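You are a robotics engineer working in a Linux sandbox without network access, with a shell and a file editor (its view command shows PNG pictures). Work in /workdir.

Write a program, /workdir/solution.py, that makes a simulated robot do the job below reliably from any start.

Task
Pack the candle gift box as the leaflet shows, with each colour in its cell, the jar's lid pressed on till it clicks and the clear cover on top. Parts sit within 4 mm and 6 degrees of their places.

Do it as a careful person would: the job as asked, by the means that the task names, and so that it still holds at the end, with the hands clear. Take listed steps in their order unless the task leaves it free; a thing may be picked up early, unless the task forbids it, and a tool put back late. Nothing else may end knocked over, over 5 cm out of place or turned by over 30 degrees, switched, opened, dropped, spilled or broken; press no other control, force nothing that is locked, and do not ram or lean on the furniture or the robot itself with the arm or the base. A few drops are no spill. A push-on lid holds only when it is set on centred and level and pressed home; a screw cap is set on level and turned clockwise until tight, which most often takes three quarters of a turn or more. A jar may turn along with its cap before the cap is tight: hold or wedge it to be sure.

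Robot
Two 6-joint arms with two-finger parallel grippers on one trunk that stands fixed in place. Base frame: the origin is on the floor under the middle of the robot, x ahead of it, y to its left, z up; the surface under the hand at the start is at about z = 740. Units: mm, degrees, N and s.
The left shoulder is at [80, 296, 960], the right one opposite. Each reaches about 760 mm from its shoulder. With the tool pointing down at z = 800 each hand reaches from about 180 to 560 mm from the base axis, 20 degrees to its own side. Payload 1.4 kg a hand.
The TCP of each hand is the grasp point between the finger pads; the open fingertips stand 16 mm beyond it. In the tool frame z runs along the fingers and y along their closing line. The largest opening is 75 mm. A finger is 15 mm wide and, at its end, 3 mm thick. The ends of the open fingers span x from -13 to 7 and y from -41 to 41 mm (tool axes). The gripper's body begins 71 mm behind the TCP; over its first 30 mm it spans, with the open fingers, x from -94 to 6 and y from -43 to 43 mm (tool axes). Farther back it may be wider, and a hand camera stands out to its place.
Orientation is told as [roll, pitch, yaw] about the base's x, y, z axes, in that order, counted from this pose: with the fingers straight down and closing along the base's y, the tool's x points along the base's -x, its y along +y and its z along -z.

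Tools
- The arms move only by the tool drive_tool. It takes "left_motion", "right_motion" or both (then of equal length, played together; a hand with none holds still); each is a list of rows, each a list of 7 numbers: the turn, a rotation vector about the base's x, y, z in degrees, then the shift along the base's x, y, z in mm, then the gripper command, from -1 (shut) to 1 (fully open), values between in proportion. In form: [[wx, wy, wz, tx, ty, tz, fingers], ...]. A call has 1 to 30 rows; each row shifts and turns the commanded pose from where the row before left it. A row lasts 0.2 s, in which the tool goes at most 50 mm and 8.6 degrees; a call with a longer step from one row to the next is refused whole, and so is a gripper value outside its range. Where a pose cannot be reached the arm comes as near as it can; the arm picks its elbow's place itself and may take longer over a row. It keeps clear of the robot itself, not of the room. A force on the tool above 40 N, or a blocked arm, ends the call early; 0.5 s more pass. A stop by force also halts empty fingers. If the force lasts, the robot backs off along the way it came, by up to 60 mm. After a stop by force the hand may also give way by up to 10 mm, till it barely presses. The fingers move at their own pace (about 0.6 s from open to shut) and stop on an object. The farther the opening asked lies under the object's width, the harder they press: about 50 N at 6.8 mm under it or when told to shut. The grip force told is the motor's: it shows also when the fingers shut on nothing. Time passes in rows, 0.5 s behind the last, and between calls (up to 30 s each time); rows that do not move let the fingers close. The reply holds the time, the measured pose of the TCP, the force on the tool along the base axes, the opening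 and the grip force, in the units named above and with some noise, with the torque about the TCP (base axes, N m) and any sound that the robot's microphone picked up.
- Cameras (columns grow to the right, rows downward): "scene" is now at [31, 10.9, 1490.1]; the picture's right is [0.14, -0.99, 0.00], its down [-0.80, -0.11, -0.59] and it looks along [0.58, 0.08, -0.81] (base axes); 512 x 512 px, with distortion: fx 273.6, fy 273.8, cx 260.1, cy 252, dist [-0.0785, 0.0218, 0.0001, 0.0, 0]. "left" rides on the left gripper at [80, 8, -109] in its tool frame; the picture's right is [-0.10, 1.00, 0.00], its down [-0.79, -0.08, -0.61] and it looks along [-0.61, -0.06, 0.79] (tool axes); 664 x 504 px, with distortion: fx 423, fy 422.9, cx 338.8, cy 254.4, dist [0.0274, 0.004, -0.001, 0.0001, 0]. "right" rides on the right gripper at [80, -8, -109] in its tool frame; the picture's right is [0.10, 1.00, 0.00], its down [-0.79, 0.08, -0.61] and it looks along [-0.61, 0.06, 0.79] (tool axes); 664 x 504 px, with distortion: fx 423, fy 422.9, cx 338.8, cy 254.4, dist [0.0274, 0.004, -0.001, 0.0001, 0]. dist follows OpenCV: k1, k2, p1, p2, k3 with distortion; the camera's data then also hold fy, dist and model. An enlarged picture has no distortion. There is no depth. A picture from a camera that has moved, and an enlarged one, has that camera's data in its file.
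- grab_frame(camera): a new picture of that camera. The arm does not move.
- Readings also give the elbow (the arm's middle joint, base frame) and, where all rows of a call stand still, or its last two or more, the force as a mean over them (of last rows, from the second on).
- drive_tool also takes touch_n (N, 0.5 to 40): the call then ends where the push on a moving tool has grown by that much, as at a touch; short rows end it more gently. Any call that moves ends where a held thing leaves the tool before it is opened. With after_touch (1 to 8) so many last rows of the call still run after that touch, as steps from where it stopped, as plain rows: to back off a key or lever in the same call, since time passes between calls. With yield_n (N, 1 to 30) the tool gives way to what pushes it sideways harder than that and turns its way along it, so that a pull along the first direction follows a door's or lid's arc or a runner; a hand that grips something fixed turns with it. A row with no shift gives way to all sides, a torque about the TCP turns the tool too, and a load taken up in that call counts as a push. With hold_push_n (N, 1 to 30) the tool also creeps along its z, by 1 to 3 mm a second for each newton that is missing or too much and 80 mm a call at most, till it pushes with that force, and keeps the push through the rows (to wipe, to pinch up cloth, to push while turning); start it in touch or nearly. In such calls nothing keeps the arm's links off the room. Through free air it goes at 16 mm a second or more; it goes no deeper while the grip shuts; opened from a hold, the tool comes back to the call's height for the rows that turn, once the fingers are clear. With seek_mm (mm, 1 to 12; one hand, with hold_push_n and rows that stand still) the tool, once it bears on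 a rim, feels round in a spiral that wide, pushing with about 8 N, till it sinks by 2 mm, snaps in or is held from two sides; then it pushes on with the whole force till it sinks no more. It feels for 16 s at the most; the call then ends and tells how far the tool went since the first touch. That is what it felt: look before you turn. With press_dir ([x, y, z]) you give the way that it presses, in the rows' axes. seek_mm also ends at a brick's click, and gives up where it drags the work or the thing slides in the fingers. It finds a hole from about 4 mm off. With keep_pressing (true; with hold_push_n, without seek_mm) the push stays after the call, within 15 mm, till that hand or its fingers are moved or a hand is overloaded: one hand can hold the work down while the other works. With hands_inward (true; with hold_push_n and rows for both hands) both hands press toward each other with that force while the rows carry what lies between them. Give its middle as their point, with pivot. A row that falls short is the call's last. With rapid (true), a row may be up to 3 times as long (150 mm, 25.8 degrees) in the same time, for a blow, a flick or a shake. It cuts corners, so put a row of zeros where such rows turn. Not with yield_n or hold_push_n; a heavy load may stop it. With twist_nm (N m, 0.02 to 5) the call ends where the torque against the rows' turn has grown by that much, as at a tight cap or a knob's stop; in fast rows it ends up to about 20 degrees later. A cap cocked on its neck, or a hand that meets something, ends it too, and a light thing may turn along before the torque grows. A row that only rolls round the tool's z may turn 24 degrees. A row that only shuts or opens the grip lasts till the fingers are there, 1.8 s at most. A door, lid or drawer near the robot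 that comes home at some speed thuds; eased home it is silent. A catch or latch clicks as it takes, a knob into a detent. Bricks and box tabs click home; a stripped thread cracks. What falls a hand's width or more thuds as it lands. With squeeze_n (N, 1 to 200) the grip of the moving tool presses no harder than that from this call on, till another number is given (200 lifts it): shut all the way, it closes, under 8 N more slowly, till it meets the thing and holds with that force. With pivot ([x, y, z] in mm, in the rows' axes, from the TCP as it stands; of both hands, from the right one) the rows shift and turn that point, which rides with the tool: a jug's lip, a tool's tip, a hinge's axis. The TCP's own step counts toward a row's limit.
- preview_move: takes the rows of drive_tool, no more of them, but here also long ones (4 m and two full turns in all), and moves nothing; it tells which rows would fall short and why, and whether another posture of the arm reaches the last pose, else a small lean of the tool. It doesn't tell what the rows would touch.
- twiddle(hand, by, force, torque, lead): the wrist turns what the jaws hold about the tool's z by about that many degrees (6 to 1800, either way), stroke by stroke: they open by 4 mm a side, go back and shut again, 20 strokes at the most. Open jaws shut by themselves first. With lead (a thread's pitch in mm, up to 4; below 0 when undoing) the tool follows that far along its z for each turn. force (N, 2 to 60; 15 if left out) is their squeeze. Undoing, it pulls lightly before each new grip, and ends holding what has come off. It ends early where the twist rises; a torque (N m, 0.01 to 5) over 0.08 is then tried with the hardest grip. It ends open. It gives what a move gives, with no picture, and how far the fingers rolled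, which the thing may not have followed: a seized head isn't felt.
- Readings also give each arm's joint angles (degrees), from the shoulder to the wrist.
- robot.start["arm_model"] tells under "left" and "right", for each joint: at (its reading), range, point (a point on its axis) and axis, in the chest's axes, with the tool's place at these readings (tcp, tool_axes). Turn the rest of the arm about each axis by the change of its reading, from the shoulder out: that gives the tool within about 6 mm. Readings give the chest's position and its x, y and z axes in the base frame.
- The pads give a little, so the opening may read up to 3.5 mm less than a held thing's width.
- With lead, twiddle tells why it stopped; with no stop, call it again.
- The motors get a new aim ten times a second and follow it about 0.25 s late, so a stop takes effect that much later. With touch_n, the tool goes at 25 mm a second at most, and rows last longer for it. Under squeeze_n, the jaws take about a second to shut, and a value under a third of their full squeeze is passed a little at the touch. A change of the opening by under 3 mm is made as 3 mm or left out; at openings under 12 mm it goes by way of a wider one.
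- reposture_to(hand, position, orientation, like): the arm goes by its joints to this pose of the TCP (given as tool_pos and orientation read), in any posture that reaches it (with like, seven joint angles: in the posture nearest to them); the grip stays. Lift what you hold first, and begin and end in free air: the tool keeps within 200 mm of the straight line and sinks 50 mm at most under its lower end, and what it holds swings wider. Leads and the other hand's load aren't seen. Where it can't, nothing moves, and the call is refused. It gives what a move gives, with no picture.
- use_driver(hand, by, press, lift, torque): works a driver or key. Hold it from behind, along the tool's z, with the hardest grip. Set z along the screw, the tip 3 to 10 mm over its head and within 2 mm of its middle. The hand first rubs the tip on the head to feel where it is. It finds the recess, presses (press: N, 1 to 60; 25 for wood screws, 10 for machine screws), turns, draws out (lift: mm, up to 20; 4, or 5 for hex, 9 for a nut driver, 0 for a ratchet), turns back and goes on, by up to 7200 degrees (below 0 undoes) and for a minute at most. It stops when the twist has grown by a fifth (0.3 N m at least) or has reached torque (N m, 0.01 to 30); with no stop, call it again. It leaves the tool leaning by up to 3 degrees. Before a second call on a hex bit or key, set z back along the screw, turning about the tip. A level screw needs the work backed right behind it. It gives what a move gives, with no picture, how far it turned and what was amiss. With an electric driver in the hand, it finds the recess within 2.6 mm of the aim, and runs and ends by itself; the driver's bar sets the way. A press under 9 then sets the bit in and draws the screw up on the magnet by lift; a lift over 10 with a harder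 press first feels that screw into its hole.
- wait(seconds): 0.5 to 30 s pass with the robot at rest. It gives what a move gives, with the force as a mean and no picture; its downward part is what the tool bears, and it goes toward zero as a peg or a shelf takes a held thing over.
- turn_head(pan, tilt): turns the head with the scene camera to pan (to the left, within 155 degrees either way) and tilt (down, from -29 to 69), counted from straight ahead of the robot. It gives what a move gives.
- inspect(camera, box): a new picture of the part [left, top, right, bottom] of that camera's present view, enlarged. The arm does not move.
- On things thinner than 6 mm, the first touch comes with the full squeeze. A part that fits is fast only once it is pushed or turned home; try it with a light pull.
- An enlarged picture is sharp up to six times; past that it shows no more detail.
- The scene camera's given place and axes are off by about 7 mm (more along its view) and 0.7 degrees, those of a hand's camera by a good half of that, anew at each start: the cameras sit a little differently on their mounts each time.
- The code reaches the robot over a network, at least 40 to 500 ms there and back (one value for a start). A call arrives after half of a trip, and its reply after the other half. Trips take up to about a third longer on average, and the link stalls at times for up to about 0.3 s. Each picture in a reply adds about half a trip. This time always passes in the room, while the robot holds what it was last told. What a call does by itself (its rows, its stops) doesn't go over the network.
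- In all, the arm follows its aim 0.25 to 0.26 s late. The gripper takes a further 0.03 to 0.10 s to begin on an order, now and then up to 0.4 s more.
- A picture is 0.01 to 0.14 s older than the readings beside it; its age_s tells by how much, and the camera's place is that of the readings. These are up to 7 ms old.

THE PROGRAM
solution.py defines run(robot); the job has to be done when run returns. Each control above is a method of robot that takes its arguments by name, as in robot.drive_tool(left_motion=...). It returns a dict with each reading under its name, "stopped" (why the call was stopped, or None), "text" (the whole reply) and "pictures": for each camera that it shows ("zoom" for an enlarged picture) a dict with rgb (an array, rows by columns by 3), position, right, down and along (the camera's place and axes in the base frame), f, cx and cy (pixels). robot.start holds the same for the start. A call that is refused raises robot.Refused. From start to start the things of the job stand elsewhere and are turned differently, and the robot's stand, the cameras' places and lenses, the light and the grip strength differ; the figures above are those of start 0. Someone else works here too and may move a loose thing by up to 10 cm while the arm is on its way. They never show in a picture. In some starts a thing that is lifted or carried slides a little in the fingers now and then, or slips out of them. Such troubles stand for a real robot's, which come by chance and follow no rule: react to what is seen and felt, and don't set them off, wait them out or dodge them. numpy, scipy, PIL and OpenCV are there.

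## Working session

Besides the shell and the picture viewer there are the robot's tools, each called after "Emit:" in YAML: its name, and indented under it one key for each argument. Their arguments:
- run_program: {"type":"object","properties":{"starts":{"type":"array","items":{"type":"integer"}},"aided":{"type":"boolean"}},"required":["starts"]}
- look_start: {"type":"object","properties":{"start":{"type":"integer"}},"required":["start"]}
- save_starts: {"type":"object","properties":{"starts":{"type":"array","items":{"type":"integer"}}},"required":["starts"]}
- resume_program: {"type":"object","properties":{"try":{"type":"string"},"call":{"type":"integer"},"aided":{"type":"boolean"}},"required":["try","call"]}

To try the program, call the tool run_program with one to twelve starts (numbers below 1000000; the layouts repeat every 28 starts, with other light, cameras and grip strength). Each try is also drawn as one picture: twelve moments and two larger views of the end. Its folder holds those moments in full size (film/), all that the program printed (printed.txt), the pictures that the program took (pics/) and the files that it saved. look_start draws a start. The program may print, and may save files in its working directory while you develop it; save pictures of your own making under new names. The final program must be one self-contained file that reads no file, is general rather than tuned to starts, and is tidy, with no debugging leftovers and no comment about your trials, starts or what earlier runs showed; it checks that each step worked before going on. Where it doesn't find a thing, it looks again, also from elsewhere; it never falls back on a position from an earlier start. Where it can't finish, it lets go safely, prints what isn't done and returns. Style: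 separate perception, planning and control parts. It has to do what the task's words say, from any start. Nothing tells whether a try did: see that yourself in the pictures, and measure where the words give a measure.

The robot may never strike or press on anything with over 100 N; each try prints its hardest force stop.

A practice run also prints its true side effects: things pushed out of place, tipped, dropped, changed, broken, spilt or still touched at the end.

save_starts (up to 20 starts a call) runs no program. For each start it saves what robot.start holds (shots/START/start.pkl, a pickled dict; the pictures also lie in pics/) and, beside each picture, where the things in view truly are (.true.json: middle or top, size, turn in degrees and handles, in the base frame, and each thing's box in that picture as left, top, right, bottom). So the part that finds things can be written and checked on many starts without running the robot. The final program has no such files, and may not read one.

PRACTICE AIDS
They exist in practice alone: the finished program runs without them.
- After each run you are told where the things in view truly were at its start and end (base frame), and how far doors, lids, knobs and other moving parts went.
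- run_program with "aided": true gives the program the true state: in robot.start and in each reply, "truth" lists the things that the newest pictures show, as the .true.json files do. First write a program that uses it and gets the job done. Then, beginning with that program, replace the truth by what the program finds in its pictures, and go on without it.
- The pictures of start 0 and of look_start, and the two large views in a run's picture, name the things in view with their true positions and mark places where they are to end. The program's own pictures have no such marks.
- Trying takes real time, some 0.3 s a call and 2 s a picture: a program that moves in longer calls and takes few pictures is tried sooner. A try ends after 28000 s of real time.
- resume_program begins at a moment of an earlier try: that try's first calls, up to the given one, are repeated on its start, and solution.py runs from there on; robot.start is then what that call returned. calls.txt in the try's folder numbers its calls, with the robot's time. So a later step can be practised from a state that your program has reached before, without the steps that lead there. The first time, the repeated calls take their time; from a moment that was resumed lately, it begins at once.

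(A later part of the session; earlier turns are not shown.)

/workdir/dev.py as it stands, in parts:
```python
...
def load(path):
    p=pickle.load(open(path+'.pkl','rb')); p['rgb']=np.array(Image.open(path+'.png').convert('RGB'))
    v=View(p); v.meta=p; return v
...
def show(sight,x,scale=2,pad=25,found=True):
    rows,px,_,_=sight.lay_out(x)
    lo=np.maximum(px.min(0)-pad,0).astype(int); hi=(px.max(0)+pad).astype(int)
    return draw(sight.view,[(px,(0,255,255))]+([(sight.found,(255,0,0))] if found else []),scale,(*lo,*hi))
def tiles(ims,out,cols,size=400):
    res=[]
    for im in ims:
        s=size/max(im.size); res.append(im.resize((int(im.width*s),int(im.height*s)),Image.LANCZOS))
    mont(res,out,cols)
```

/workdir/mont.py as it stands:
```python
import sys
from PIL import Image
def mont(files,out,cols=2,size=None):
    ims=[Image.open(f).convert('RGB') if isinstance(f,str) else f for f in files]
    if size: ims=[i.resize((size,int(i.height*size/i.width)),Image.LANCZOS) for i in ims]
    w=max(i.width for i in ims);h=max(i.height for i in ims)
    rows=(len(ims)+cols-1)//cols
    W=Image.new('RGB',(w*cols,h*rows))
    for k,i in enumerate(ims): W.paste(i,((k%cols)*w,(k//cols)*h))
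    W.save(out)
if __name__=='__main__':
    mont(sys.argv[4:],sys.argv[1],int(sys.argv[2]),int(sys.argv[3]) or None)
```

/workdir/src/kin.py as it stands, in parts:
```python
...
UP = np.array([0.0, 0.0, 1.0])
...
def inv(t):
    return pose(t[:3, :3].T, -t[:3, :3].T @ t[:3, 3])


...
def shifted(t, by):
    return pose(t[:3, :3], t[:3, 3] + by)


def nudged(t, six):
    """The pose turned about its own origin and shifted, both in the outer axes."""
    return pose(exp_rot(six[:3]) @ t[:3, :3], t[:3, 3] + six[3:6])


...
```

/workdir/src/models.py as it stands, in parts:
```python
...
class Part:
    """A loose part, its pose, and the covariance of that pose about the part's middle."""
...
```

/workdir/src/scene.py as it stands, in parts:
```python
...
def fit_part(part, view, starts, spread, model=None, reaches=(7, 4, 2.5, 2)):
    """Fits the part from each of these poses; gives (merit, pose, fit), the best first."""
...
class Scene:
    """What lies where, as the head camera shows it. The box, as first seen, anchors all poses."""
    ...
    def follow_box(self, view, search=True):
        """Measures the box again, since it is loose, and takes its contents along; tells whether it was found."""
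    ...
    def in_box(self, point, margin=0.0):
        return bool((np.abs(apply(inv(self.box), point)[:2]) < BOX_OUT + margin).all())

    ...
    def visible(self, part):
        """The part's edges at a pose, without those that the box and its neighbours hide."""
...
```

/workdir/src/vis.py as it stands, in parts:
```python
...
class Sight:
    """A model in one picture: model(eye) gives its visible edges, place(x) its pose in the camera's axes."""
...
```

```bash
cd /workdir; for s in 0; do echo "== $s"; grep -v "  step \|TEXT\|travel\|   rise\|settle\|mounted" runs/018_start$s/log.txt | sed -n '22,400p' | grep -v "learn v... True\|  sight" | cut -c1-170 | head -150; done
```

```text
== 0
LEG 42 short divider left cost 12 [476.35 248.04 766.03] -> [508.78  17.91 754.  ] [ 0.51  0.01 -0.86]
   gripped 2.0 [-0.19  0.29  0.05  0.51 -0.29 -0.51]
   box v018 score 358 share 0.74 [-0.01 -0.21 -0.17]
   load v017 v018 score 191 share 0.83 surprise 1.4 [ 0.09 -0.06  0.24 -0.2   0.16 -0.46  0.01 -0.01 -0.01 -0.06  0.03  0.18]
   box v020 score 352 share 0.74 [ 0. -0.  0.]
   load v019 v020 score 189 share 0.84 surprise 0.1 [ 0.03  0.05  0.03 -0.18  0.01 -0.04  0.    0.    0.01 -0.1  -0.02  0.04]
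   lower 35 [-0.09 -0.06  0.04  0.97  0.03  0.69] [-3.3  0.8  0.3]
   lower 34 [ 0.01  0.   -0.1  -0.67  0.59  2.14] [ 0.8 -1.1 -1.2]
   lower 22 [ 0.46 -0.1   0.03  0.64  1.51 -1.74] [-0.2  0.3 -0.1]
   box v022 score 338 share 0.73 [0.02 0.01 0.02]
   load v021 v022 score 183 share 0.80 surprise 0.2 [-0.   -0.06  0.04 -0.03 -0.03 -0.2   0.   -0.01  0.01 -0.15  0.02  0.07]
   ends -1 [ 85.3    0.13  24.4  -86.7   -0.    22.85]
   lower 10 [ 0.33 -0.12 -0.04 -0.06  0.16 -1.69] [ 0.1 -0.9  0. ]
   lower -1.5 [ 0.25 -0.11 -0.03  0.3   0.67 -2.57] [0.5 0.1 0.9]
   box v023 score 474 share 0.77 [0.   0.32 0.25]
SURVEY 15 box [477.9   17.79] 0.43
      orange tulip [-139.59  -47.42   -0.31] tilt 1.8 yaw 56.1 share 0.60
      short divider [31.55  0.16  5.17] tilt 0.3 yaw -90.0 share 0.78
LEG 124 short divider left cost 4 [476.51 215.05 765.9 ] -> [446.9   17.55 754.  ] [ 0.17  0.   -0.99]
   gripped 2.0 [ 0.03 -0.    0.05  0.39  0.16 -0.05]
   box v029 score 214 share 0.73 [-0.05 -0.18 -0.21]
   load v028 v029 score 156 share 0.90 surprise 1.0 [-0.04  0.    0.2  -0.    0.08 -0.51  0.   -0.02 -0.01 -0.12  0.02  0.15]
   box v031 score 266 share 0.74 [ 0.06 -0.01  0.08]
   load v030 v031 score 171 share 0.90 surprise 0.1 [-0.    0.05  0.03  0.04  0.   -0.16  0.   -0.01  0.01 -0.14  0.02  0.06]
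   lower 35 [ 0.18  0.14  0.11 -0.79  0.71 -2.7 ] [ 0.7 -1.1  0.2]
   lower 34 [-0.11 -0.14  0.1   0.24  1.    2.5 ] [ 1.3 -0.9 -0.4]
   lower 22 [ 0.46  0.01  0.03  0.05  1.44 -2.2 ] [-1.1  0.6  0.1]
   box v033 score 215 share 0.75 [-0.04  0.01  0.01]
   load v032 v033 score 159 share 0.88 surprise 0.4 [ 0.06 -0.21  0.02  0.03 -0.   -0.3  -0.    0.    0.02 -0.22  0.02  0.09]
   ends -1 [ 85.43   0.34  25.17 -86.56   0.14  23.19]
   lower 10 [ 0.14 -0.09  0.04  0.28 -0.18 -2.68] [-3.2  1.6 -0.1]
   lower -1.5 [-0.05 -0.14 -0.03  0.45 -0.77 -2.47] [ 1.5 -0.7  1.4]
   box v034 score 468 share 0.79 [-0.09  0.08  0.71]
SURVEY 15 box [477.8   18.38] 0.32
      cover [-71.2  421.07  -0.  ] tilt 0.0 yaw 82.0 share 0.84
      orange tulip [-139.09  -48.43   -0.77] tilt 1.9 yaw 56.3 share 0.59
      green tulip [-113.26 -367.52   -0.01] tilt 0.1 yaw 10.9 share 0.59
      blue tulip [-171.61 -294.82   -0.  ] tilt 0.0 yaw -2.4 share 0.72
      pink tulip [-155.73 -187.88   -0.01] tilt 0.0 yaw 26.0 share 0.73
      lid [ -43.99 -375.73    0.05] tilt 0.1 yaw -0.6 share 0.83
      short divider [-30.43   0.34   5.13] tilt 0.4 yaw -90.0 share 0.79
LEG 180 long divider left cost 7 [476.83 182.16 765.41] -> [477.96 -10.62 754.  ] [ 0.3   0.01 -0.95]
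   gripped 2.3 [ 0.02 -0.29  0.01  0.08 -0.2   1.27]
   box v040 score 273 share 0.77 [-0.04 -0.17 -0.14]
   load v039 v040 score 57 share 0.67 surprise 0.8 [ 0.05 -0.15  0.16  0.51  0.14  0.14 -0.   -0.   -0.01 -0.07  0.06 -0.04]
   box v042 score 263 share 0.77 [-0.   -0.   -0.01]
   load v041 v042 score 36 share 0.56 surprise 0.0 [ 0.   -0.01  0.02  0.05  0.   -0.01  0.   -0.   -0.   -0.01  0.01 -0.  ]
   lower 35 [-0.04 -0.15  0.02  0.61 -0.04  0.02] [ 3.1 -3.2  0.1]
   lower 34 [-0.06  0.07 -0.24 -1.09 -0.53  1.6 ] [ 5.9 -3.8  0.8]
   lower 22 [ 0.13  0.64  0.02 -2.59  0.58 -5.21] [-5.1  3.9  0.1]
   box v044 score 246 share 0.74 [-0.01 -0.4   0.02]
   load v043 v044 score 48 share 0.70 surprise 0.1 [ 0.01  0.02  0.04 -0.1  -0.03 -0.06  0.   -0.   -0.02  0.01  0.1   0.  ]
   ends -1 [ 93.09  -0.55  27.69 -90.9    0.06  25.79]
   lower 10 [ 0.12  0.2  -0.19 -0.54  0.37 -2.09] [-5.5  3.2 -0.1]
   lower -1.5 [ 0.26  0.41 -0.16 -1.04  1.11 -3.04] [-5.4  4.2  0.4]
   box v045 score 478 share 0.81 [-0.02  0.18  0.09]
SURVEY 15 box [477.41  18.34] 0.24
      short divider [-30.35  -0.72   5.13] tilt 0.2 yaw -90.0 share 0.78
      long divider [ -0.06 -30.42   5.04] tilt 0.5 yaw 0.2 share 0.92
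LEG 238 long divider left cost 4 [477.15 148.9  765.3 ] -> [477.29  47.34 754.  ] [ 0.16  0.   -0.99]
   gripped 2.0 [ 0.03  0.2  -0.09 -0.31 -0.59 -0.47]
   box v051 score 372 share 0.75 [ 0.01 -0.24 -0.09]
   load v050 v051 score 105 share 0.84 surprise 1.0 [ 0.08 -0.04  0.26 -0.04  0.07  0.01 -0.01 -0.   -0.05  0.01 -0.01  0.01]
   box v053 score 370 share 0.76 [-0. -0.  0.]
   load v052 v053 score 86 share 0.77 surprise 0.1 [ 0.04 -0.02  0.06 -0.06 -0.02 -0.06 -0.01 -0.   -0.02  0.01  0.04  0.01]
   lower 35 [ 0.02 -0.14 -0.03  1.15  0.08  0.19] [ 1.  -1.   0.5]
   lower 34 [ 0.04  0.15  0.06 -1.31 -0.21  2.45] [ 0.9  0.2 -0.5]
   lower 22 [ 0.16  0.22  0.17 -0.86  1.09 -1.32] [-2.4  2.2 -0.5]
   box v055 score 346 share 0.74 [ 0.06 -0.39  0.05]
   load v054 v055 score 85 share 0.79 surprise 0.1 [-0.06 -0.08  0.    0.17 -0.    0.04  0.01 -0.    0.01 -0.03 -0.07 -0.02]
   ends -1 [ 91.95  -1.54  23.9  -92.05  -0.95  22.68]
   lower 10 [-0.14 -0.12 -0.03  1.34 -1.05  0.76] [-0.4  0.7  0. ]
   lower -1.5 [-0.01  0.1  -0.02  0.57 -0.42 -2.21] [-5.6  3.2 -0.4]
   box v056 score 472 share 0.80 [ 0.16 -1.04  0.45]
SURVEY 15 box [475.74  18.76] 0.47
      cover [-68.02 420.87  -0.  ] tilt 0.0 yaw 81.8 share 0.85
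      orange tulip [-137.29  -48.4    -0.47] tilt 1.9 yaw 55.8 share 0.57
      green tulip [-138.79  163.     -0.02] tilt 0.1 yaw 11.0 share 0.64
      blue tulip [  36.95 -151.02   -0.  ] tilt 0.1 yaw 29.7 share 0.68
      long divider [ -0.23 -28.43   4.87] tilt 0.6 yaw 0.0 share 0.90
      long divider [-1.49 30.7   9.51] tilt 3.9 yaw 0.0 share 0.91
LEG 300 long divider left cost 7 [474.8   48.59 775.47] -> [475.5   47.76 754.  ] [ 0.26  0.05 -0.96]
   gripped 2.0 [-0.08  0.1   0.02  0.2   1.61 -1.86]
   box v062 score 369 share 0.77 [-0.18  0.78 -0.13]
   load v061 v062 score 88 share 0.72 surprise 1.6 [ 0.09 -3.22  0.22 -0.03  0.1   3.23 -0.01  0.   -0.02  0.01 -0.15 -0.01]
   box v064 score 370 share 0.77 [-0.01 -0.03 -0.01]
   load v063 v064 score 86 share 0.72 surprise 0.1 [ 0.08 -0.02  0.05 -0.03 -0.01 -0.01 -0.02 -0.   -0.02  0.   -0.03  0.  ]
   lower 35 [ 0.01 -0.05  0.15  0.02  1.3  -0.47] [ 2.2 -1.4  0.6]
   lower 34 [-0.13  0.01 -0.34 -1.65  0.44  2.52] [ 4.3 -3.3  0.3]
   lower 22 [ 0.29  0.4  -0.11 -1.36  0.9  -1.31] [-1.1  1.  -0.7]
   box v066 score 351 share 0.76 [ 0.03 -0.12  0.02]
   load v065 v066 score 82 share 0.76 surprise 0.0 [ 0.02  0.03  0.02 -0.03 -0.01 -0.01 -0.    0.   -0.01  0.   -0.03  0.  ]
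   ends -1 [ 91.99  -0.68  23.9  -92.01  -0.79  22.62]
   lower 10 [ 0.    0.13 -0.    0.29  0.73 -0.17] [-3.6  2.5 -1.1]
   lower -1.5 [ 0.31  0.18 -0.05 -0.01  0.6  -2.26] [-2.4  1.3  0.9]
   box v067 score 474 share 0.80 [0.   0.23 0.09]
SURVEY 15 box [476.59  18.73] 0.31
      cover [-70.06 420.7   -0.  ] tilt 0.0 yaw 82.0 share 0.85
      orange tulip [-139.89  -48.35    0.01] tilt 0.1 yaw 55.3 share 0.55
      green tulip [-140.12  162.65   -0.02] tilt 0.1 yaw 11.2 share 0.64
      long divider [ -0.26 -29.64   4.97] tilt 0.5 yaw -0.1 share 0.93
      long divider [-1.8  29.7   8.89] tilt 4.2 yaw 0.3 share 0.90
LEG 352 long divider left cost 7 [475.59  47.62 774.84] -> [476.43  47.73 754.  ] [ 0.25  0.05 -0.97]
   gripped 2.0 [-0.06 -0.11 -0.07 -0.24  0.11  0.66]
   box v073 score 365 share 0.76 [-0.06  0.02 -0.11]
   load v072 v073 score 91 share 0.75 surprise 2.4 [ 0.13 -2.65  0.32  2.36  0.14  2.91 -0.01  0.   -0.06 -0.02 -0.01 -0.01]
   box v075 score 367 share 0.76 [-0.    0.01 -0.  ]
   load v074 v075 score 87 share 0.72 surprise 0.3 [ 0.06  0.12  0.08 -0.11 -0.04 -0.04 -0.    0.   -0.04  0.02  0.03  0.01]
   lower 35 [ 0.14  0.12 -0.02 -0.35 -0.01 -0.22] [-2.8  1.1 -1.6]
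   lower 34 [-0.03  0.03  0.14 -0.59 -0.16  2.12] [ 2.5 -0.4 -1.6]
   lower 22 [ 0.27  0.29  0.13 -0.47  0.66 -1.25] [-1.1  0.  -1.1]
   box v077 score 353 share 0.76 [-0.01 -0.1   0.06]
   load v076 v077 score 81 share 0.75 surprise 0.2 [-0.02 -0.06 -0.03  0.21  0.02 -0.03  0.   -0.   -0.   -0.04  0.18 -0.01]
   ends -1 [ 90.76  -0.73  23.98 -93.24  -0.56  22.93]
   lower 10 [ 0.22  0.32 -0.05 -0.33  0.21 -7.57] [-2.8  1.1  0.4]
   lower -1.5 [-0.17 -0.36 -0.03  1.11 -0.75 -3.29] [-1.1 -1.1  1.4]
   box v078 score 478 share 0.81 [0.03 0.16 0.07]
SURVEY 15 box [476.67  18.75] 0.27
      long divider [-1.85 31.09  8.99] tilt 4.3 yaw 0.1 share 0.90
LEG 406 long divider left cost 7 [475.61  48.95 774.94] -> [476.54  47.75 754.  ] [ 0.26  0.05 -0.97]
   gripped 2.0 [-0.01 -0.02 -0.23  0.18 -0.06 -0.24]
   box v084 score 371 share 0.77 [-0.21 -0.07  1.32]
   load v083 v084 score 93 share 0.73 surprise 2.3 [ 0.14 -3.06  0.28  1.71  0.08  3.68 -0.01  0.   -0.04 -0.01 -0.18 -0.01]
   box v086 score 369 share 0.76 [0.01 0.02 0.02]
   load v085 v086 score 87 share 0.71 surprise 0.2 [ 0.05  0.02  0.07  0.05 -0.03  0.03 -0.01  0.   -0.03 -0.   -0.09 -0.01]
   lower 35 [ 0.02 -0.39 -0.05  1.47 -0.6   1.01] [-0.1  1.4 -0.1]
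   lower 34 [-0.06  0.1   0.11 -1.81  0.48  1.92] [ 4.  -2.9  0.3]
   lower 22 [ 0.17  0.4  -0.13 -1.47  1.04 -1.87] [-0.4  1.2 -0.7]
   box v088 score 354 share 0.76 [ 0.   -0.05  0.02]
   load v087 v088 score 86 share 0.76 surprise 0.1 [ 0.03 -0.04 -0.    0.16 -0.    0.06 -0.01 -0.    0.   -0.02 -0.13 -0.02]
   ends -1 [ 92.19  -0.67  24.06 -91.8   -1.27  22.41]
   lower 10 [-0.07  0.03  0.26  0.89  1.31  0.52] [-2.8  1.6 -1.2]
   lower -1.5 [-0.08 -0.07  0.06  0.76 -0.36 -1.58] [ 0.1 -0.3  1.1]
   box v089 score 479 share 0.81 [ 0.08 -0.48  0.12]
SURVEY 15 box [476.09  20.23] 0.14
      cover [-70.79 418.98  -0.  ] tilt 0.0 yaw 82.2 share 0.84
      jar [ -76.99 -211.95    0.05] tilt 0.2 yaw -0.9 share 0.85
      orange tulip [  27.82 -245.18    0.01] tilt 0.0 yaw 39.8 share 0.68
      orange tulip [-139.31  -50.33    0.02] tilt 0.1 yaw 55.5 share 0.54
      green tulip [-110.44 -369.73   -0.01] tilt 0.1 yaw 11.0 share 0.59
      green tulip [-140.09  160.73   -0.02] tilt 0.1 yaw 11.4 share 0.64
      blue tulip [  37.45 -152.27   -0.  ] tilt 0.1 yaw 30.0 share 0.68
      blue tulip [-169.   -297.2    -0.01] tilt 0.1 yaw -2.2 share 0.72
      pink tulip [  54.52 -371.91   -0.01] tilt 0.1 yaw 10.7 share 0.80
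      pink tulip [-153.46 -190.22   -0.01] tilt 0.0 yaw 26.2 share 0.72
      lid [ -41.14 -377.75    0.05] tilt 0.1 yaw -0.9 share 0.82
LEG 456 long divider left cost 7 [475.    50.09 774.58] -> [476.02  49.23 754.  ] [ 0.26  0.05 -0.96]
   gripped 2.0 [ 0.09  0.09 -0.18  0.32  0.87  0.03]
   box v095 score 364 share 0.76 [-0.14  0.14  0.29]
   load v094 v095 score 92 share 0.74 surprise 2.0 [ 0.15 -3.03  0.27  1.43  0.13  2.64 -0.02  0.   -0.05 -0.01 -0.02 -0.  ]
```

```bash
cd /workdir; cat replay.py | head -70; grep -n "^def " dev.py; for s in 1 3 10; do echo "== $s"; grep "LEG\|TROUBLE\|divider \[\|ends\|STOP\|press\|jar \[\|lid \[" runs/018_start$s/log.txt | cut -c1-150; done
```

```text
from dev import *
import scene as S, vis
class Replay:
    """feeds saved scene pictures back, choosing by window"""
    def __init__(s,files): s.files=list(files); s.used=[]
    def take(s,robot,camera,box=None):
        best=None
        for f in s.files:
            m=pickle.load(open(f+'.pkl','rb'))
            if m['cam']!=camera or (m['box'] is None)!=(box is None): continue
            d=0 if box is None else np.abs(np.array(m['box'])-box).sum()
            if best is None or d<best[0]: best=(d,f)
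        v=load(best[1]); s.used.append(v); return v
def compare(sc,tr,b,verbose=True):
    W=pose(None,(b[0],b[1],749))@inv(sc.box); out=[]
    left=[t for t in tr if not any(k in t['name'] for k in('board','gift box'))]
    for p in sc.parts:
        key={'jar':'white jar','lid':'wooden','tulip':'%s tulip'%p.colour}.get(p.kind,p.kind); c=apply(W@p.pose,UP*(45 if p.kind=='cover' else p.size[2]/2))
        cand=[t for t in left if key in t['name']]
        t=min(cand,key=lambda t:norm(t['centre']-c)) if cand else None
        if t is None or norm(t['centre']-c)>15: out.append('FALSE %s %s %.2f'%(p.name,c,p.share)); continue
        left.remove(t); e=c-t['centre']; dt=tilt_of(p.pose)-(t['tilt'] if t['tilt']<170 else 180-t['tilt'])
        if verbose or norm(e)>2.5 or abs(dt)>3 or p.share<S.ENOUGH[p.kind]+.12: out.append('%s e=%s tilt %.0f/%d sh %.2f'%(p.name,e.round(1),tilt_of(p.pose),t['tilt'],p.share))
    return out+['MISSED %s %s t%d'%(t['name'],t['centre'],t['tilt']) for t in left]
def overlay(sc,v):
    return draw(v,[(v.pixels_of(apply(p.pose,p.edges(apply(inv(p.pose),v.camera[:3,3])).rows[:,:3])),(0,255,255)) for p in sc.parts])
LAY=pickle.load(open('/workdir/layouts.pkl','rb'))
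7:def load(path):
10:def darkmask(v):
15:def draw(v,items,scale=1,crop=None):
22:def toolread(st,h): return pose(Rotation.from_euler('xyz',st[h+'_orientation'],degrees=True).as_matrix()@TOOL_DOWN,st[h+'_tool_pos'])
24:def tracker_of(v,h):
26:def handcam(v,learn=True):
31:def truth(v,key): return [t for t in v.meta['truth'] if key in t['name']]
32:def show(sight,x,scale=2,pad=25,found=True):
36:def tiles(ims,out,cols,size=400):
== 1
      short divider [  0.01 197.66   0.2 ] tilt 0.2 yaw 0.1 share 0.76
      short divider [ -0.08 230.6    0.1 ] tilt 0.1 yaw 0.2 share 0.80
      long divider [ -0.28 131.33  -0.41] tilt 0.3 yaw 0.1 share 0.82
      long divider [ -0.26 164.3   -0.35] tilt 0.2 yaw 0.1 share 0.82
      jar [ -49.74 -154.03    0.12] tilt 0.3 yaw -0.0 share 0.81
      lid [-127.37 -417.61   -3.22] tilt 29.0 yaw -0.1 share 0.76
LEG 42 short divider left cost 8 [441.3  200.65 766.1 ] -> [472.   -29.96 754.  ] [ 0.42  0.   -0.91]
   ends -1 [ 85.34  -0.21  25.29 -86.66   0.05  23.87]
      short divider [31.67 -0.18  5.09] tilt 0.5 yaw -90.1 share 0.79
LEG 116 short divider left cost 4 [441.39 167.68 766.14] -> [409.75 -29.59 754.  ] [ 0.17  0.   -0.99]
   ends -1 [ 85.17   0.31  22.44 -86.83  -0.03  21.28]
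      short divider [-30.58   0.55   4.95] tilt 0.5 yaw -90.0 share 0.76
LEG 172 long divider left cost 7 [441.18 134.41 765.47] -> [440.73 -58.44 754.  ] [ 0.3   0.   -0.95]
   ends -1 [ 91.7   -0.97  23.44 -92.29  -0.82  21.78]
      lid [-125.16 -418.9    -3.91] tilt 28.5 yaw -0.1 share 0.74
      long divider [ -1.87 -30.09   8.86] tilt 4.7 yaw -0.3 share 0.89
LEG 64 long divider right cost 6 [439.1  -58.62 774.81] -> [439.98 -58.53 754.  ] [ 0.12 -0.06 -0.99]
   ends -1 [ 90.89  -0.11  22.58 -93.11  -0.66  21.82]
      lid [-123.74 -418.8    -4.07] tilt 28.3 yaw -0.0 share 0.73
      long divider [ -1.92 -31.17   8.94] tilt 4.6 yaw -0.2 share 0.89
LEG 271 long divider right cost 6 [438.53 -60.25 774.89] -> [439.55 -59.11 754.  ] [ 0.12 -0.06 -0.99]
   ends -1 [ 90.72   0.52  22.9  -93.27   0.49  21.68]
LEG 319 long divider right cost 6 [438.29 -60.74 775.09] -> [439.26 -59.56 754.  ] [ 0.13 -0.06 -0.99]
   ends -1 [ 91.27   0.46  23.99 -92.72   0.85  22.44]
      jar [ -46.54 -153.17    0.08] tilt 0.3 yaw -0.7 share 0.81
      lid [-122.09 -418.38   -4.35] tilt 27.8 yaw -0.1 share 0.73
LEG 365 long divider right cost 6 [437.8  -61.22 775.52] -> [438.56 -60.04 754.  ] [ 0.12 -0.06 -0.99]
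   ends -1 [ 91.59   0.87  23.81 -92.4    1.09  22.47]
      lid [-123.32 -418.     -4.45] tilt 27.4 yaw -0.1 share 0.74
LEG 223 long divider left cost 7 [441.3  101.51 765.37] -> [439.08 -60.38 754.  ] [ 0.3   0.   -0.95]
TROUBLE the long divider cannot be made out in the hand
TROUBLE the long divider cannot be made out in the hand
      long divider [ -1.78 -31.75   9.41] tilt 4.9 yaw 0.3 share 0.88
   ends -1 [ 94.84  -4.08  36.66 -89.14  -3.16  33.9 ]
TROUBLE the long divider does not go in
      long divider [  2.56 132.89   0.8 ] tilt 0.9 yaw 0.8 share 0.82
LEG 418 long divider right cost 7 [438.   -61.74 775.26] -> [439.04 -60.43 754.  ] [ 0.12 -0.08 -0.99]
   ends -1 [ 90.8    0.28  23.14 -93.19  -0.16  21.88]
      jar [ -49.76 -150.67    0.09] tilt 0.3 yaw -2.7 share 0.81
      lid [-128.56 -415.7    -4.93] tilt 26.9 yaw -0.6 share 0.73
      short divider [31.98 -0.12  5.11] tilt 0.6 yaw -89.9 share 0.76
      long divider [  3.17 134.25   0.94] tilt 0.8 yaw 0.1 share 0.81
      long divider [ -1.43 -30.81   9.35] tilt 4.4 yaw -0.3 share 0.89
LEG 576 long divider right cost 6 [439.49 -62.61 775.29] -> [440.23 -61.91 754.  ] [ 0.13 -0.07 -0.99]
   ends -1 [ 91.13   1.43  22.78 -92.87   0.89  21.97]
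      long divider [ -1.84 -31.88   8.92] tilt 4.7 yaw -0.3 share 0.87
LEG 622 long divider right cost 6 [439.47 -64.18 774.86] -> [440.55 -62.47 754.  ] [ 0.13 -0.07 -0.99]
   ends -1 [ 90.79   1.37  23.54 -93.21   1.72  22.08]
      lid [-130.22 -414.62   -5.14] tilt 26.5 yaw -0.8 share 0.72
LEG 671 long divider right cost 6 [440.17 -64.21 775.3 ] -> [440.98 -62.95 754.  ] [ 0.13 -0.07 -0.99]
   ends -1 [ 91.13   0.1   23.08 -92.86   0.23  21.7 ]
      jar [ -52.49 -149.1     0.09] tilt 0.3 yaw -3.7 share 0.82
      lid [-132.88 -414.08   -5.31] tilt 26.3 yaw -1.0 share 0.72
LEG 718 long divider right cost 7 [441.17 -63.88 774.79] -> [442.09 -63.11 754.  ] [ 0.13 -0.07 -0.99]
   ends -1 [ 90.32   0.1   22.31 -93.67  -0.15  21.03]
      lid [-134.02 -413.86   -5.39] tilt 26.2 yaw -1.1 share 0.71
LEG 766 long divider right cost 7 [441.73 -64.25 774.91] -> [442.64 -63.22 754.  ] [ 0.13 -0.07 -0.99]
   ends -1 [ 90.95   0.34  23.26 -93.04  -0.01  21.35]
      lid [-135.35 -413.64   -5.47] tilt 25.9 yaw -1.3 share 0.70
LEG 816 long divider right cost 7 [442.32 -64.54 775.01] -> [443.21 -63.35 754.  ] [ 0.13 -0.07 -0.99]
   ends -1 [ 90.56   1.41  22.3  -93.42   0.78  20.25]
      lid [-136.4  -413.57   -5.62] tilt 25.6 yaw -1.4 share 0.69
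LEG 867 long divider right cost 7 [442.8  -64.24 774.89] -> [443.69 -63.35 754.  ] [ 0.14 -0.07 -0.99]
   ends -1 [ 90.87   0.07  22.19 -93.13   0.41  21.21]
      lid [-137.4 -413.5   -5.7] tilt 25.5 yaw -1.5 share 0.70
LEG 916 long divider right cost 7 [443.11 -64.24 774.41] -> [444.19 -63.34 754.  ] [ 0.14 -0.07 -0.99]
   ends -1 [ 90.3    0.21  23.54 -93.7    0.39  22.24]
      lid [-138.45 -413.46   -5.73] tilt 25.2 yaw -1.5 share 0.69
LEG 966 long divider right cost 7 [443.57 -64.12 774.57] -> [444.58 -63.3  754.  ] [ 0.14 -0.07 -0.99]
   ends -1 [ 90.82   2.24  23.58 -93.17   1.7   21.42]
      jar [ -57.59 -148.17    0.09] tilt 0.3 yaw -5.6 share 0.84
      lid [-141.28 -412.99   -5.75] tilt 25.0 yaw -1.8 share 0.70
LEG 529 long divider left cost 9 [443.12 101.34 766.83] -> [445.83 -63.26 754.  ] [ 0.4   0.01 -0.92]
TROUBLE the long divider cannot be made out in the hand
   ends -1 [ 94.2   -3.73  36.08 -89.77  -2.51  33.09]
TROUBLE the long divider does not go in
== 3
      short divider [  0.03 197.38   0.34] tilt 0.1 yaw 0.1 share 0.87
      short divider [ -0.08 230.42   0.28] tilt 0.0 yaw 0.1 share 0.87
      long divider [ -0.32 131.24  -0.31] tilt 0.2 yaw 0.1 share 0.85
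      long divider [ -0.45 164.55  -0.3 ] tilt 0.2 yaw 0.1 share 0.84
      jar [ -44.45 -226.07    0.06] tilt 0.2 yaw 0.4 share 0.84
      lid [  59.87 -378.41    0.08] tilt 0.1 yaw 0.4 share 0.83
LEG 39 short divider left cost 20 [487.32 159.63 766.34] -> [516.68 -38.01 754.  ] [ 0.6  -0.01 -0.8 ]
   ends -1 [ 86.23   1.51  30.97 -85.73   1.83  27.63]
TROUBLE the short divider does not go in
   ends -1 [ 85.28   0.92  28.24 -86.71   0.77  26.1 ]
      lid [  58.83 -378.68    0.04] tilt 0.1 yaw 0.1 share 0.84
      short divider [31.39  0.11  5.59] tilt 0.2 yaw -90.0 share 0.79
LEG 144 short divider left cost 8 [487.67 192.59 766.45] -> [454.78 -37.57 754.  ] [ 0.31 -0.   -0.95]
   ends -1 [ 85.16   0.14  25.54 -86.83  -0.03  24.08]
      short divider [-30.51  -0.43   5.28] tilt 0.2 yaw -90.0 share 0.78
LEG 201 long divider left cost 12 [486.76 126.86 765.5 ] -> [485.43 -66.3  754.  ] [ 0.51 -0.   -0.86]
   ends -1 [ 92.32  -0.62  25.5  -91.68  -0.71  24.12]
      lid [  60.68 -378.81    0.04] tilt 0.1 yaw 0.2 share 0.82
      long divider [ -1.69 -31.91   9.5 ] tilt 5.1 yaw -0.5 share 0.90
LEG 60 long divider right cost 8 [484.15 -68.06 775.43] -> [484.92 -66.33 754.  ] [ 0.26 -0.07 -0.96]
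   ends -1 [ 90.9   -0.68  22.81 -93.1   -0.11  22.36]
      jar [ -43.32 -225.59    0.04] tilt 0.2 yaw 0.0 share 0.84
      lid [  61.11 -377.87    0.04] tilt 0.1 yaw 0.1 share 0.84
LEG 308 long divider right cost 8 [483.61 -68.57 775.06] -> [484.47 -67.27 754.  ] [ 0.26 -0.07 -0.96]
   ends -1 [ 91.     0.37  23.06 -93.    -0.03  22.59]
LEG 364 long divider right cost 8 [483.5  -68.96 775.7 ] -> [484.16 -67.45 754.  ] [ 0.26 -0.07 -0.96]
   ends -1 [ 92.93   0.6   33.68 -91.06   0.51  31.14]
TROUBLE the long divider does not go in
      jar [ -44.56 -225.17    0.04] tilt 0.1 yaw -0.3 share 0.84
      lid [  59.39 -377.82    0.03] tilt 0.1 yaw -0.2 share 0.83
   ends -1 [ 90.93   0.26  23.15 -93.07  -0.04  22.63]
LEG 442 long divider right cost 8 [484.13 -68.7  775.27] -> [484.85 -67.73 754.  ] [ 0.26 -0.07 -0.96]
   ends -1 [ 91.11   1.09  23.39 -92.89   0.52  22.75]
      jar [ -46.11 -224.77    0.04] tilt 0.2 yaw -0.7 share 0.84
      lid [  57.28 -377.81    0.03] tilt 0.1 yaw -0.5 share 0.82
      long divider [ -1.87 -32.19   9.05] tilt 5.4 yaw -0.3 share 0.88
LEG 490 long divider right cost 8 [484.97 -69.68 774.97] -> [485.9  -67.79 754.  ] [ 0.26 -0.07 -0.96]
   ends -1 [ 90.46  -0.    23.79 -93.54  -0.04  22.68]
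      jar [ -47.21 -224.27    0.04] tilt 0.1 yaw -1.0 share 0.84
      lid [  55.73 -377.6     0.04] tilt 0.1 yaw -0.7 share 0.83
LEG 537 long divider right cost 8 [485.54 -69.7  775.09] -> [486.4  -68.14 754.  ] [ 0.27 -0.07 -0.96]
   ends -1 [ 90.73   0.04  22.36 -93.27   0.24  21.6 ]
      long divider [  0.92 134.27  -0.72] tilt 0.8 yaw -0.5 share 0.89
      jar [ -47.43 -222.72    0.04] tilt 0.1 yaw -1.1 share 0.84
      lid [  55.29 -376.22    0.03] tilt 0.1 yaw -0.9 share 0.83
LEG 584 long divider right cost 8 [485.48 -71.78 775.17] -> [486.35 -69.62 754.  ] [ 0.25 -0.08 -0.96]
   ends -1 [ 90.51   1.38  23.54 -93.49   1.18  22.41]
      long divider [  1.46 135.86  -0.67] tilt 0.7 yaw -0.5 share 0.88
      jar [ -46.93 -221.11    0.04] tilt 0.1 yaw -1.2 share 0.84
      lid [  55.8  -374.65    0.04] tilt 0.1 yaw -1.0 share 0.83
      long divider [ -0.07 -29.66   5.07] tilt 0.1 yaw 0.0 share 0.74
LEG 259 long divider left cost 8 [487.08  93.59 765.33] -> [485.69 -13.23 754.  ] [ 0.41 -0.   -0.91]
   ends -1 [ 93.8    0.56  26.48 -90.18   0.49  24.1 ]
      long divider [ -1.65 -32.08   9.13] tilt 5.5 yaw -0.2 share 0.87
      long divider [-0.47 28.54  4.53] tilt 0.4 yaw -0.0 share 0.95
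LEG 631 long divider right cost 8 [484.9  -72.89 775.05] -> [485.75 -71.22 754.  ] [ 0.26 -0.08 -0.96]
   ends -1 [ 90.88  -0.05  22.85 -93.12   0.35  22.37]
      jar [ -47.89 -218.99    0.05] tilt 0.1 yaw -1.7 share 0.83
      lid [  54.15 -373.01    0.03] tilt 0.1 yaw -1.3 share 0.82
      long divider [ -0.53 -29.86   4.58] tilt 0.1 yaw 0.0 share 0.75
LEG 730 jar right cost 16 [ 439.35 -263.43  773.05] -> [485.71 -44.11 754.  ] [ 0.17  0.03 -0.98]
      jar [0.63 0.4  5.11] tilt 0.2 yaw 39.9 share 0.83
LEG 770 lid right cost 9 [ 542.55 -416.67  757.03] -> [486.35 -43.68 796.  ] [ 0.17 -0.03 -0.98]
   press 8 [484.17 -44.62 827.17] [4.7 2.  9. ] 
   press 15 [484.22 -44.71 825.59] [-1.8 -1.1 12.4] 
   press 22 [483.89 -44.29 824.12] [-3.4 -2.1 19.2] 
   press 28 [478.97 -46.96 818.98] [-1.  -1.2 23.7] 
   press 33 [477.62 -47.14 815.61] [ 2.1  0.4 28.6] 
      long divider [ -1.78 -32.35   8.94] tilt 5.4 yaw -0.2 share 0.84
LEG 864 long divider right cost 8 [484.73 -74.96 774.87] -> [485.81 -73.05 754.  ] [ 0.27 -0.08 -0.96]
TROUBLE the long divider was not caught
LEG 909 long divider right cost 8 [485.12 -75.31 774.94] -> [486.49 -73.64 754.  ] [ 0.27 -0.09 -0.96]
TROUBLE the long divider was not caught
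LEG 950 long divider right cost 8 [485.94 -75.75 775.31] -> [487.31 -73.37 754.  ] [ 0.27 -0.09 -0.96]
TROUBLE the long divider was not caught
== 10
      short divider [ -0.11 197.17   0.05] tilt 0.1 yaw 0.1 share 0.84
      short divider [ -0.01 230.01   0.04] tilt 0.1 yaw 0.1 share 0.85
      long divider [ -0.27 131.12  -0.49] tilt 0.3 yaw 0.1 share 0.86
      long divider [ -0.   164.03  -0.14] tilt 0.2 yaw 0.0 share 0.88
      jar [  36.41 -217.     -0.01] tilt 0.2 yaw 0.4 share 0.84
      lid [  -0.69 -370.03    0.07] tilt 0.0 yaw 0.4 share 0.86
LEG 41 short divider left cost 9 [484.83 205.89 766.05] -> [514.39   8.5  754.  ] [ 0.42 -0.   -0.91]
   ends -1 [ 85.24  -0.18  25.8  -86.75   0.07  24.59]
      short divider [31.27 -0.2   5.17] tilt 0.1 yaw -90.0 share 0.81
LEG 118 short divider left cost 4 [485.47 238.69 766.17] -> [452.56   9.62 754.  ] [ 0.17 -0.   -0.99]
   ends -1 [ 85.38   3.61  29.27 -86.61   3.21  28.35]
      short divider [-30.87   0.12   5.33] tilt 0.2 yaw -90.0 share 0.80
LEG 179 long divider left cost 6 [484.47 172.76 765.4 ] -> [483.48 -19.59 754.  ] [ 0.3  -0.   -0.95]
   ends -1 [ 91.98  -1.89  24.45 -92.01  -1.51  23.15]
      lid [   0.03 -370.66    0.03] tilt 0.0 yaw 0.3 share 0.85
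      long divider [ -0.18 -29.6    4.86] tilt 0.3 yaw 0.1 share 0.95
LEG 232 long divider left cost 4 [484.3  139.88 764.9 ] -> [483.42  38.29 754.  ] [ 0.16  0.   -0.99]
   ends -1 [ 91.74  -0.56  24.65 -92.26   0.07  23.77]
      long divider [-1.69 29.62  8.65] tilt 3.5 yaw -0.1 share 0.91
LEG 285 long divider left cost 7 [481.93  38.38 774.62] -> [482.81  38.4  754.  ] [ 0.26  0.03 -0.96]
   ends -1 [ 91.48  -0.6   23.92 -92.51  -0.26  22.71]
LEG 338 long divider left cost 7 [482.6   39.47 774.75] -> [483.47  38.76 754.  ] [ 0.26  0.04 -0.96]
   ends -1 [ 92.15  -0.12  23.09 -91.83   0.15  21.12]
      jar [  38.34 -218.77    0.01] tilt 0.1 yaw 0.7 share 0.84
      lid [   2.86 -372.27    0.03] tilt 0.0 yaw 0.7 share 0.85
      long divider [-1.85 29.24  8.07] tilt 3.7 yaw 0.0 share 0.91
LEG 391 long divider left cost 7 [483.19  39.47 774.04] -> [484.23  39.94 754.  ] [ 0.26  0.04 -0.96]
   ends -1 [ 90.9   -0.89  23.96 -93.1   -0.02  23.82]
      long divider [-1.75 30.22  8.61] tilt 3.7 yaw 0.1 share 0.91
LEG 440 long divider left cost 7 [482.45  40.49 774.57] -> [483.37  40.   754.  ] [ 0.26  0.04 -0.96]
   ends -1 [ 91.21  -0.5   23.03 -92.79  -0.1   22.91]
      jar [  39.23 -221.02   -0.  ] tilt 0.2 yaw 0.5 share 0.83
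      lid [   3.44 -374.41    0.03] tilt 0.0 yaw 0.6 share 0.86
LEG 490 long divider left cost 7 [481.88  42.32 774.  ] -> [482.96  42.1  754.  ] [ 0.26  0.04 -0.96]
   ends -1 [ 91.06  -0.57  22.28 -92.94  -0.02  21.96]
      long divider [ -0.61 -28.33   4.74] tilt 0.3 yaw -0.3 share 0.94
LEG 541 long divider left cost 7 [482.35  42.72 774.65] -> [483.25  42.1  754.  ] [ 0.27  0.04 -0.96]
   ends -1 [ 92.02   0.02  21.82 -91.97   0.42  20.75]
      jar [  38.96 -222.04   -0.  ] tilt 0.2 yaw 0.7 share 0.84
      lid [   3.7  -375.61    0.03] tilt 0.0 yaw 0.7 share 0.86
      long divider [ -0.64 -29.86   4.8 ] tilt 0.4 yaw -0.1 share 0.94
LEG 590 long divider left cost 7 [483.17  43.31 774.19] -> [484.15  43.25 754.  ] [ 0.26  0.04 -0.96]
   ends -1 [ 90.46  -0.49  23.57 -93.54  -0.49  23.03]
      long divider [ -0.7  -28.69   4.78] tilt 0.5 yaw -0.2 share 0.94
LEG 644 long divider left cost 7 [483.65  44.1  774.1 ] -> [484.73  43.27 754.  ] [ 0.26  0.04 -0.96]
   ends -1 [ 90.99  -0.63  23.23 -93.01  -0.45  23.08]
LEG 692 long divider left cost 7 [483.94  44.29 774.64] -> [484.77  43.6  754.  ] [ 0.26  0.04 -0.96]
   ends -1 [ 91.27   0.56  23.04 -92.73   0.44  22.69]
      lid [   6.29 -376.87    0.03] tilt 0.0 yaw 1.1 share 0.84
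LEG 741 long divider left cost 7 [484.35  45.35 774.25] -> [485.36  44.53 754.  ] [ 0.28  0.04 -0.96]
   ends -1 [ 91.89  -0.91  24.29 -92.1   -0.37  22.93]
LEG 790 long divider left cost 7 [485.2   45.24 774.28] -> [486.16  44.59 754.  ] [ 0.28  0.04 -0.96]
   ends -1 [ 91.69  -1.28  24.83 -92.29  -0.96  22.69]
      lid [   8.28 -377.68    0.02] tilt 0.0 yaw 1.6 share 0.84
TROUBLE no leg
TROUBLE no leg
TROUBLE no leg
TROUBLE no leg
TROUBLE no leg
```

```bash
cd /workdir; cat >> dev.py <<'EOF'
def scene_of(v):
    """a Scene as it was when the picture was taken"""
    import scene as S
    st=v.meta['scene']; sc=S.Scene(None)
    for k in ('box','board','leaflet','error','balance','scheme','clicked'): setattr(sc,k,st[k])
    sc.parts=[Part(k,p.copy(),c) for k,c,p in st['parts']]
    if v.meta['cam']=='scene': v.camera=nudged(v.told,sc.error)
    sc.views=[v]
    return sc
def pic(run,n):
    import glob
    return load(glob.glob('/workdir/runs/%s/v%03d_*.pkl'%(run,n))[0][:-4])
EOF
sed -n 1,45p dev.py | cut -c1-200; cat > /tmp/a1.py <<'EOF'
import sys; sys.path.insert(0,'/workdir')
from dev import *
import scene as S
v=pic('018_start0',56); sc=scene_of(v); sc.follow_box(v)
p=[p for p in sc.parts if p.kind=='long' and sc.in_box(p.middle)][-1]
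ims=[]
for starts,spread in (([p.pose],[0.5,0.5,0.5,1.2,1.2,1.5]),([shifted(p.pose,UP*z) for z in (6,12,18)],[1,4,1,2,2,4])):
    m,place,fit=S.fit_part(p,v,starts,spread,sc.visible(p))[0]
    print(m,fit.score,fit.share,fit.x)
    s=Sight(v,sc.visible(p)(place),lambda x:inv(v.camera)@place); ims.append(show(s,np.zeros(6),3))
tiles(ims,'/tmp/o.png',2,800)
EOF
python3 /tmp/a1.py
```

```text
import sys,pickle,glob,os
sys.path.insert(0,'/workdir/src')
from vis import *
from PIL import Image
from mont import mont
np.set_printoptions(precision=2,suppress=True,linewidth=160)
def load(path):
    p=pickle.load(open(path+'.pkl','rb')); p['rgb']=np.array(Image.open(path+'.png').convert('RGB'))
    v=View(p); v.meta=p; return v
def darkmask(v):
    im=cv2.GaussianBlur(v.rgb,(0,0),1.5).astype(int)
    m=((im.max(2)<75)&(im.max(2)-im.min(2)<30)).astype(np.uint8)
    m=cv2.morphologyEx(m,cv2.MORPH_OPEN,np.ones((5,5),np.uint8))
    v.blocked=cv2.dilate(m,np.ones((9,9),np.uint8))>0
def draw(v,items,scale=1,crop=None):
    im=cv2.resize(v.rgb,None,fx=scale,fy=scale,interpolation=cv2.INTER_CUBIC)
    for px,col in items:
        for p in np.atleast_2d(px):
            if np.abs(p).max()<5000: cv2.circle(im,tuple(np.rint(((p+.5)*scale-.5)*8).astype(int)),8,col,-1,cv2.LINE_AA,3)
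    if crop: im=im[crop[1]*scale:crop[3]*scale,crop[0]*scale:crop[2]*scale]
    return Image.fromarray(im)
def toolread(st,h): return pose(Rotation.from_euler('xyz',st[h+'_orientation'],degrees=True).as_matrix()@TOOL_DOWN,st[h+'_tool_pos'])
from track import *
def tracker_of(v,h):
    t=HandTracker(h); a=v.meta['arms'][h]; t.x=a['x'].copy(); t.cov=a['cov'].copy(); return t,a
def handcam(v,learn=True):
    h=v.meta['cam']; t,a=tracker_of(v,h); t.block_hand(v,a['opening'])
    box=(v.meta.get('extra') or {}).get('box')
    if learn and box is not None: v.fit=t.learn_pose(v,a['q'],[(box_edges,box)])
    v.tracker=t; v.tool=t.tool(a['q']); return t.camera(a['q'])
def truth(v,key): return [t for t in v.meta['truth'] if key in t['name']]
def show(sight,x,scale=2,pad=25,found=True):
    rows,px,_,_=sight.lay_out(x)
    lo=np.maximum(px.min(0)-pad,0).astype(int); hi=(px.max(0)+pad).astype(int)
    return draw(sight.view,[(px,(0,255,255))]+([(sight.found,(255,0,0))] if found else []),scale,(*lo,*hi))
def tiles(ims,out,cols,size=400):
    res=[]
    for im in ims:
        s=size/max(im.size); res.append(im.resize((int(im.width*s),int(im.height*s)),Image.LANCZOS))
    mont(res,out,cols)
def scene_of(v):
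    """a Scene as it was when the picture was taken"""
    import scene as S
    st=v.meta['scene']; sc=S.Scene(None)
    for k in ('box','board','leaflet','error','balance','scheme','clicked'): setattr(sc,k,st[k])
0.7083146793444377 126.87752127779032 0.7088129680323482 [ 0.19  0.02 -0.04 -0.    0.36  0.09]Traceback (most recent call last):
  File "/tmp/a1.py", line 10, in <module>
    s=Sight(v,sc.visible(p)(place),lambda x:inv(v.camera)@place); ims.append(show(s,np.zeros(6),3))
                                                                             ~~~~^^^^^^^^^^^^^^^^^
  File "/workdir/dev.py", line 35, in show
    return draw(sight.view,[(px,(0,255,255))]+([(sight.found,(255,0,0))] if found else []),scale,(*lo,*hi))
                                                 ^^^^^^^^^^^
AttributeError: 'Sight' object has no attribute 'found'
```

View /tmp/o.png

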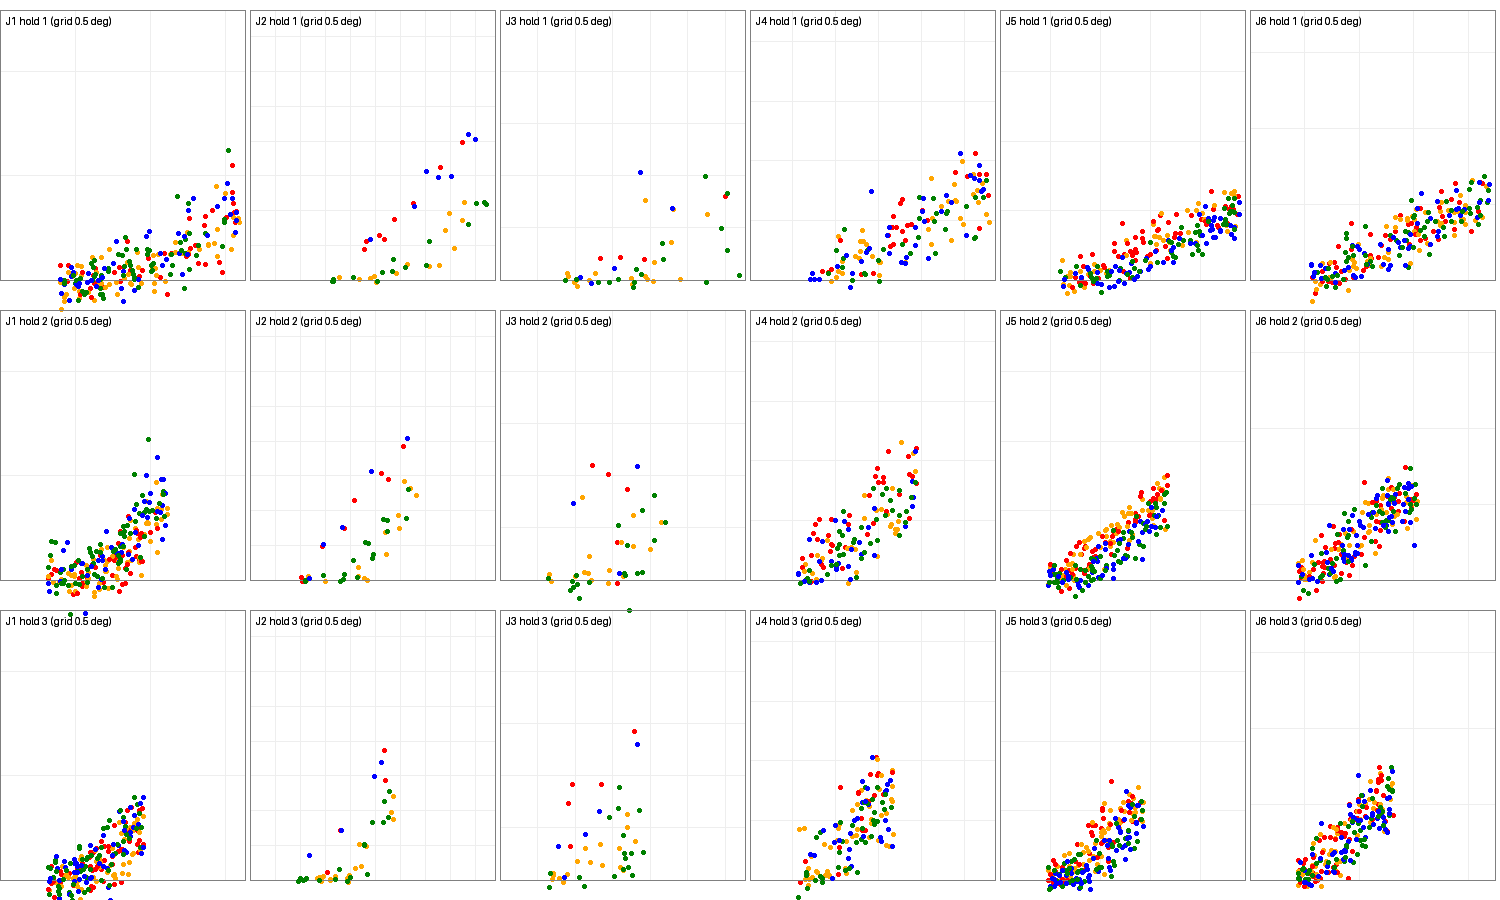

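```bash
cd /workdir; sed -i 's/ims.append(show(s,np.zeros(6),3))/s.match(np.zeros(6),2); ims.append(show(s,np.zeros(6),4,12))/; s#tiles(ims,./tmp/o.png.,2,800)#ims.append(show(s,np.zeros(6),4,12,False).copy()); px=s.lay_out(np.zeros(6))[1]; lo=(px.min(0)-40).astype(int); hi=(px.max(0)+40).astype(int); ims[-1]=draw(v,[],4,(*lo,*hi)); ims=[i.rotate(90,expand=True) for i in ims]; W=max(i.width for i in ims); o=Image.new("RGB",(W,sum(i.height for i in ims))); [o.paste(i,(0,sum(j.height for j in ims[:k]))) for k,i in enumerate(ims)]; o.save("/tmp/o.png")#' /tmp/a1.py; python3 /tmp/a1.py
```

```text
0.7083146793444377 126.87752127779032 0.7088129680323482 [ 0.19  0.02 -0.04 -0.    0.36  0.09]
0.9061154686679957 176.55123922613387 0.9243520378331617 [ 2.87  2.72 -0.04 -0.7   0.84 -1.53]
```

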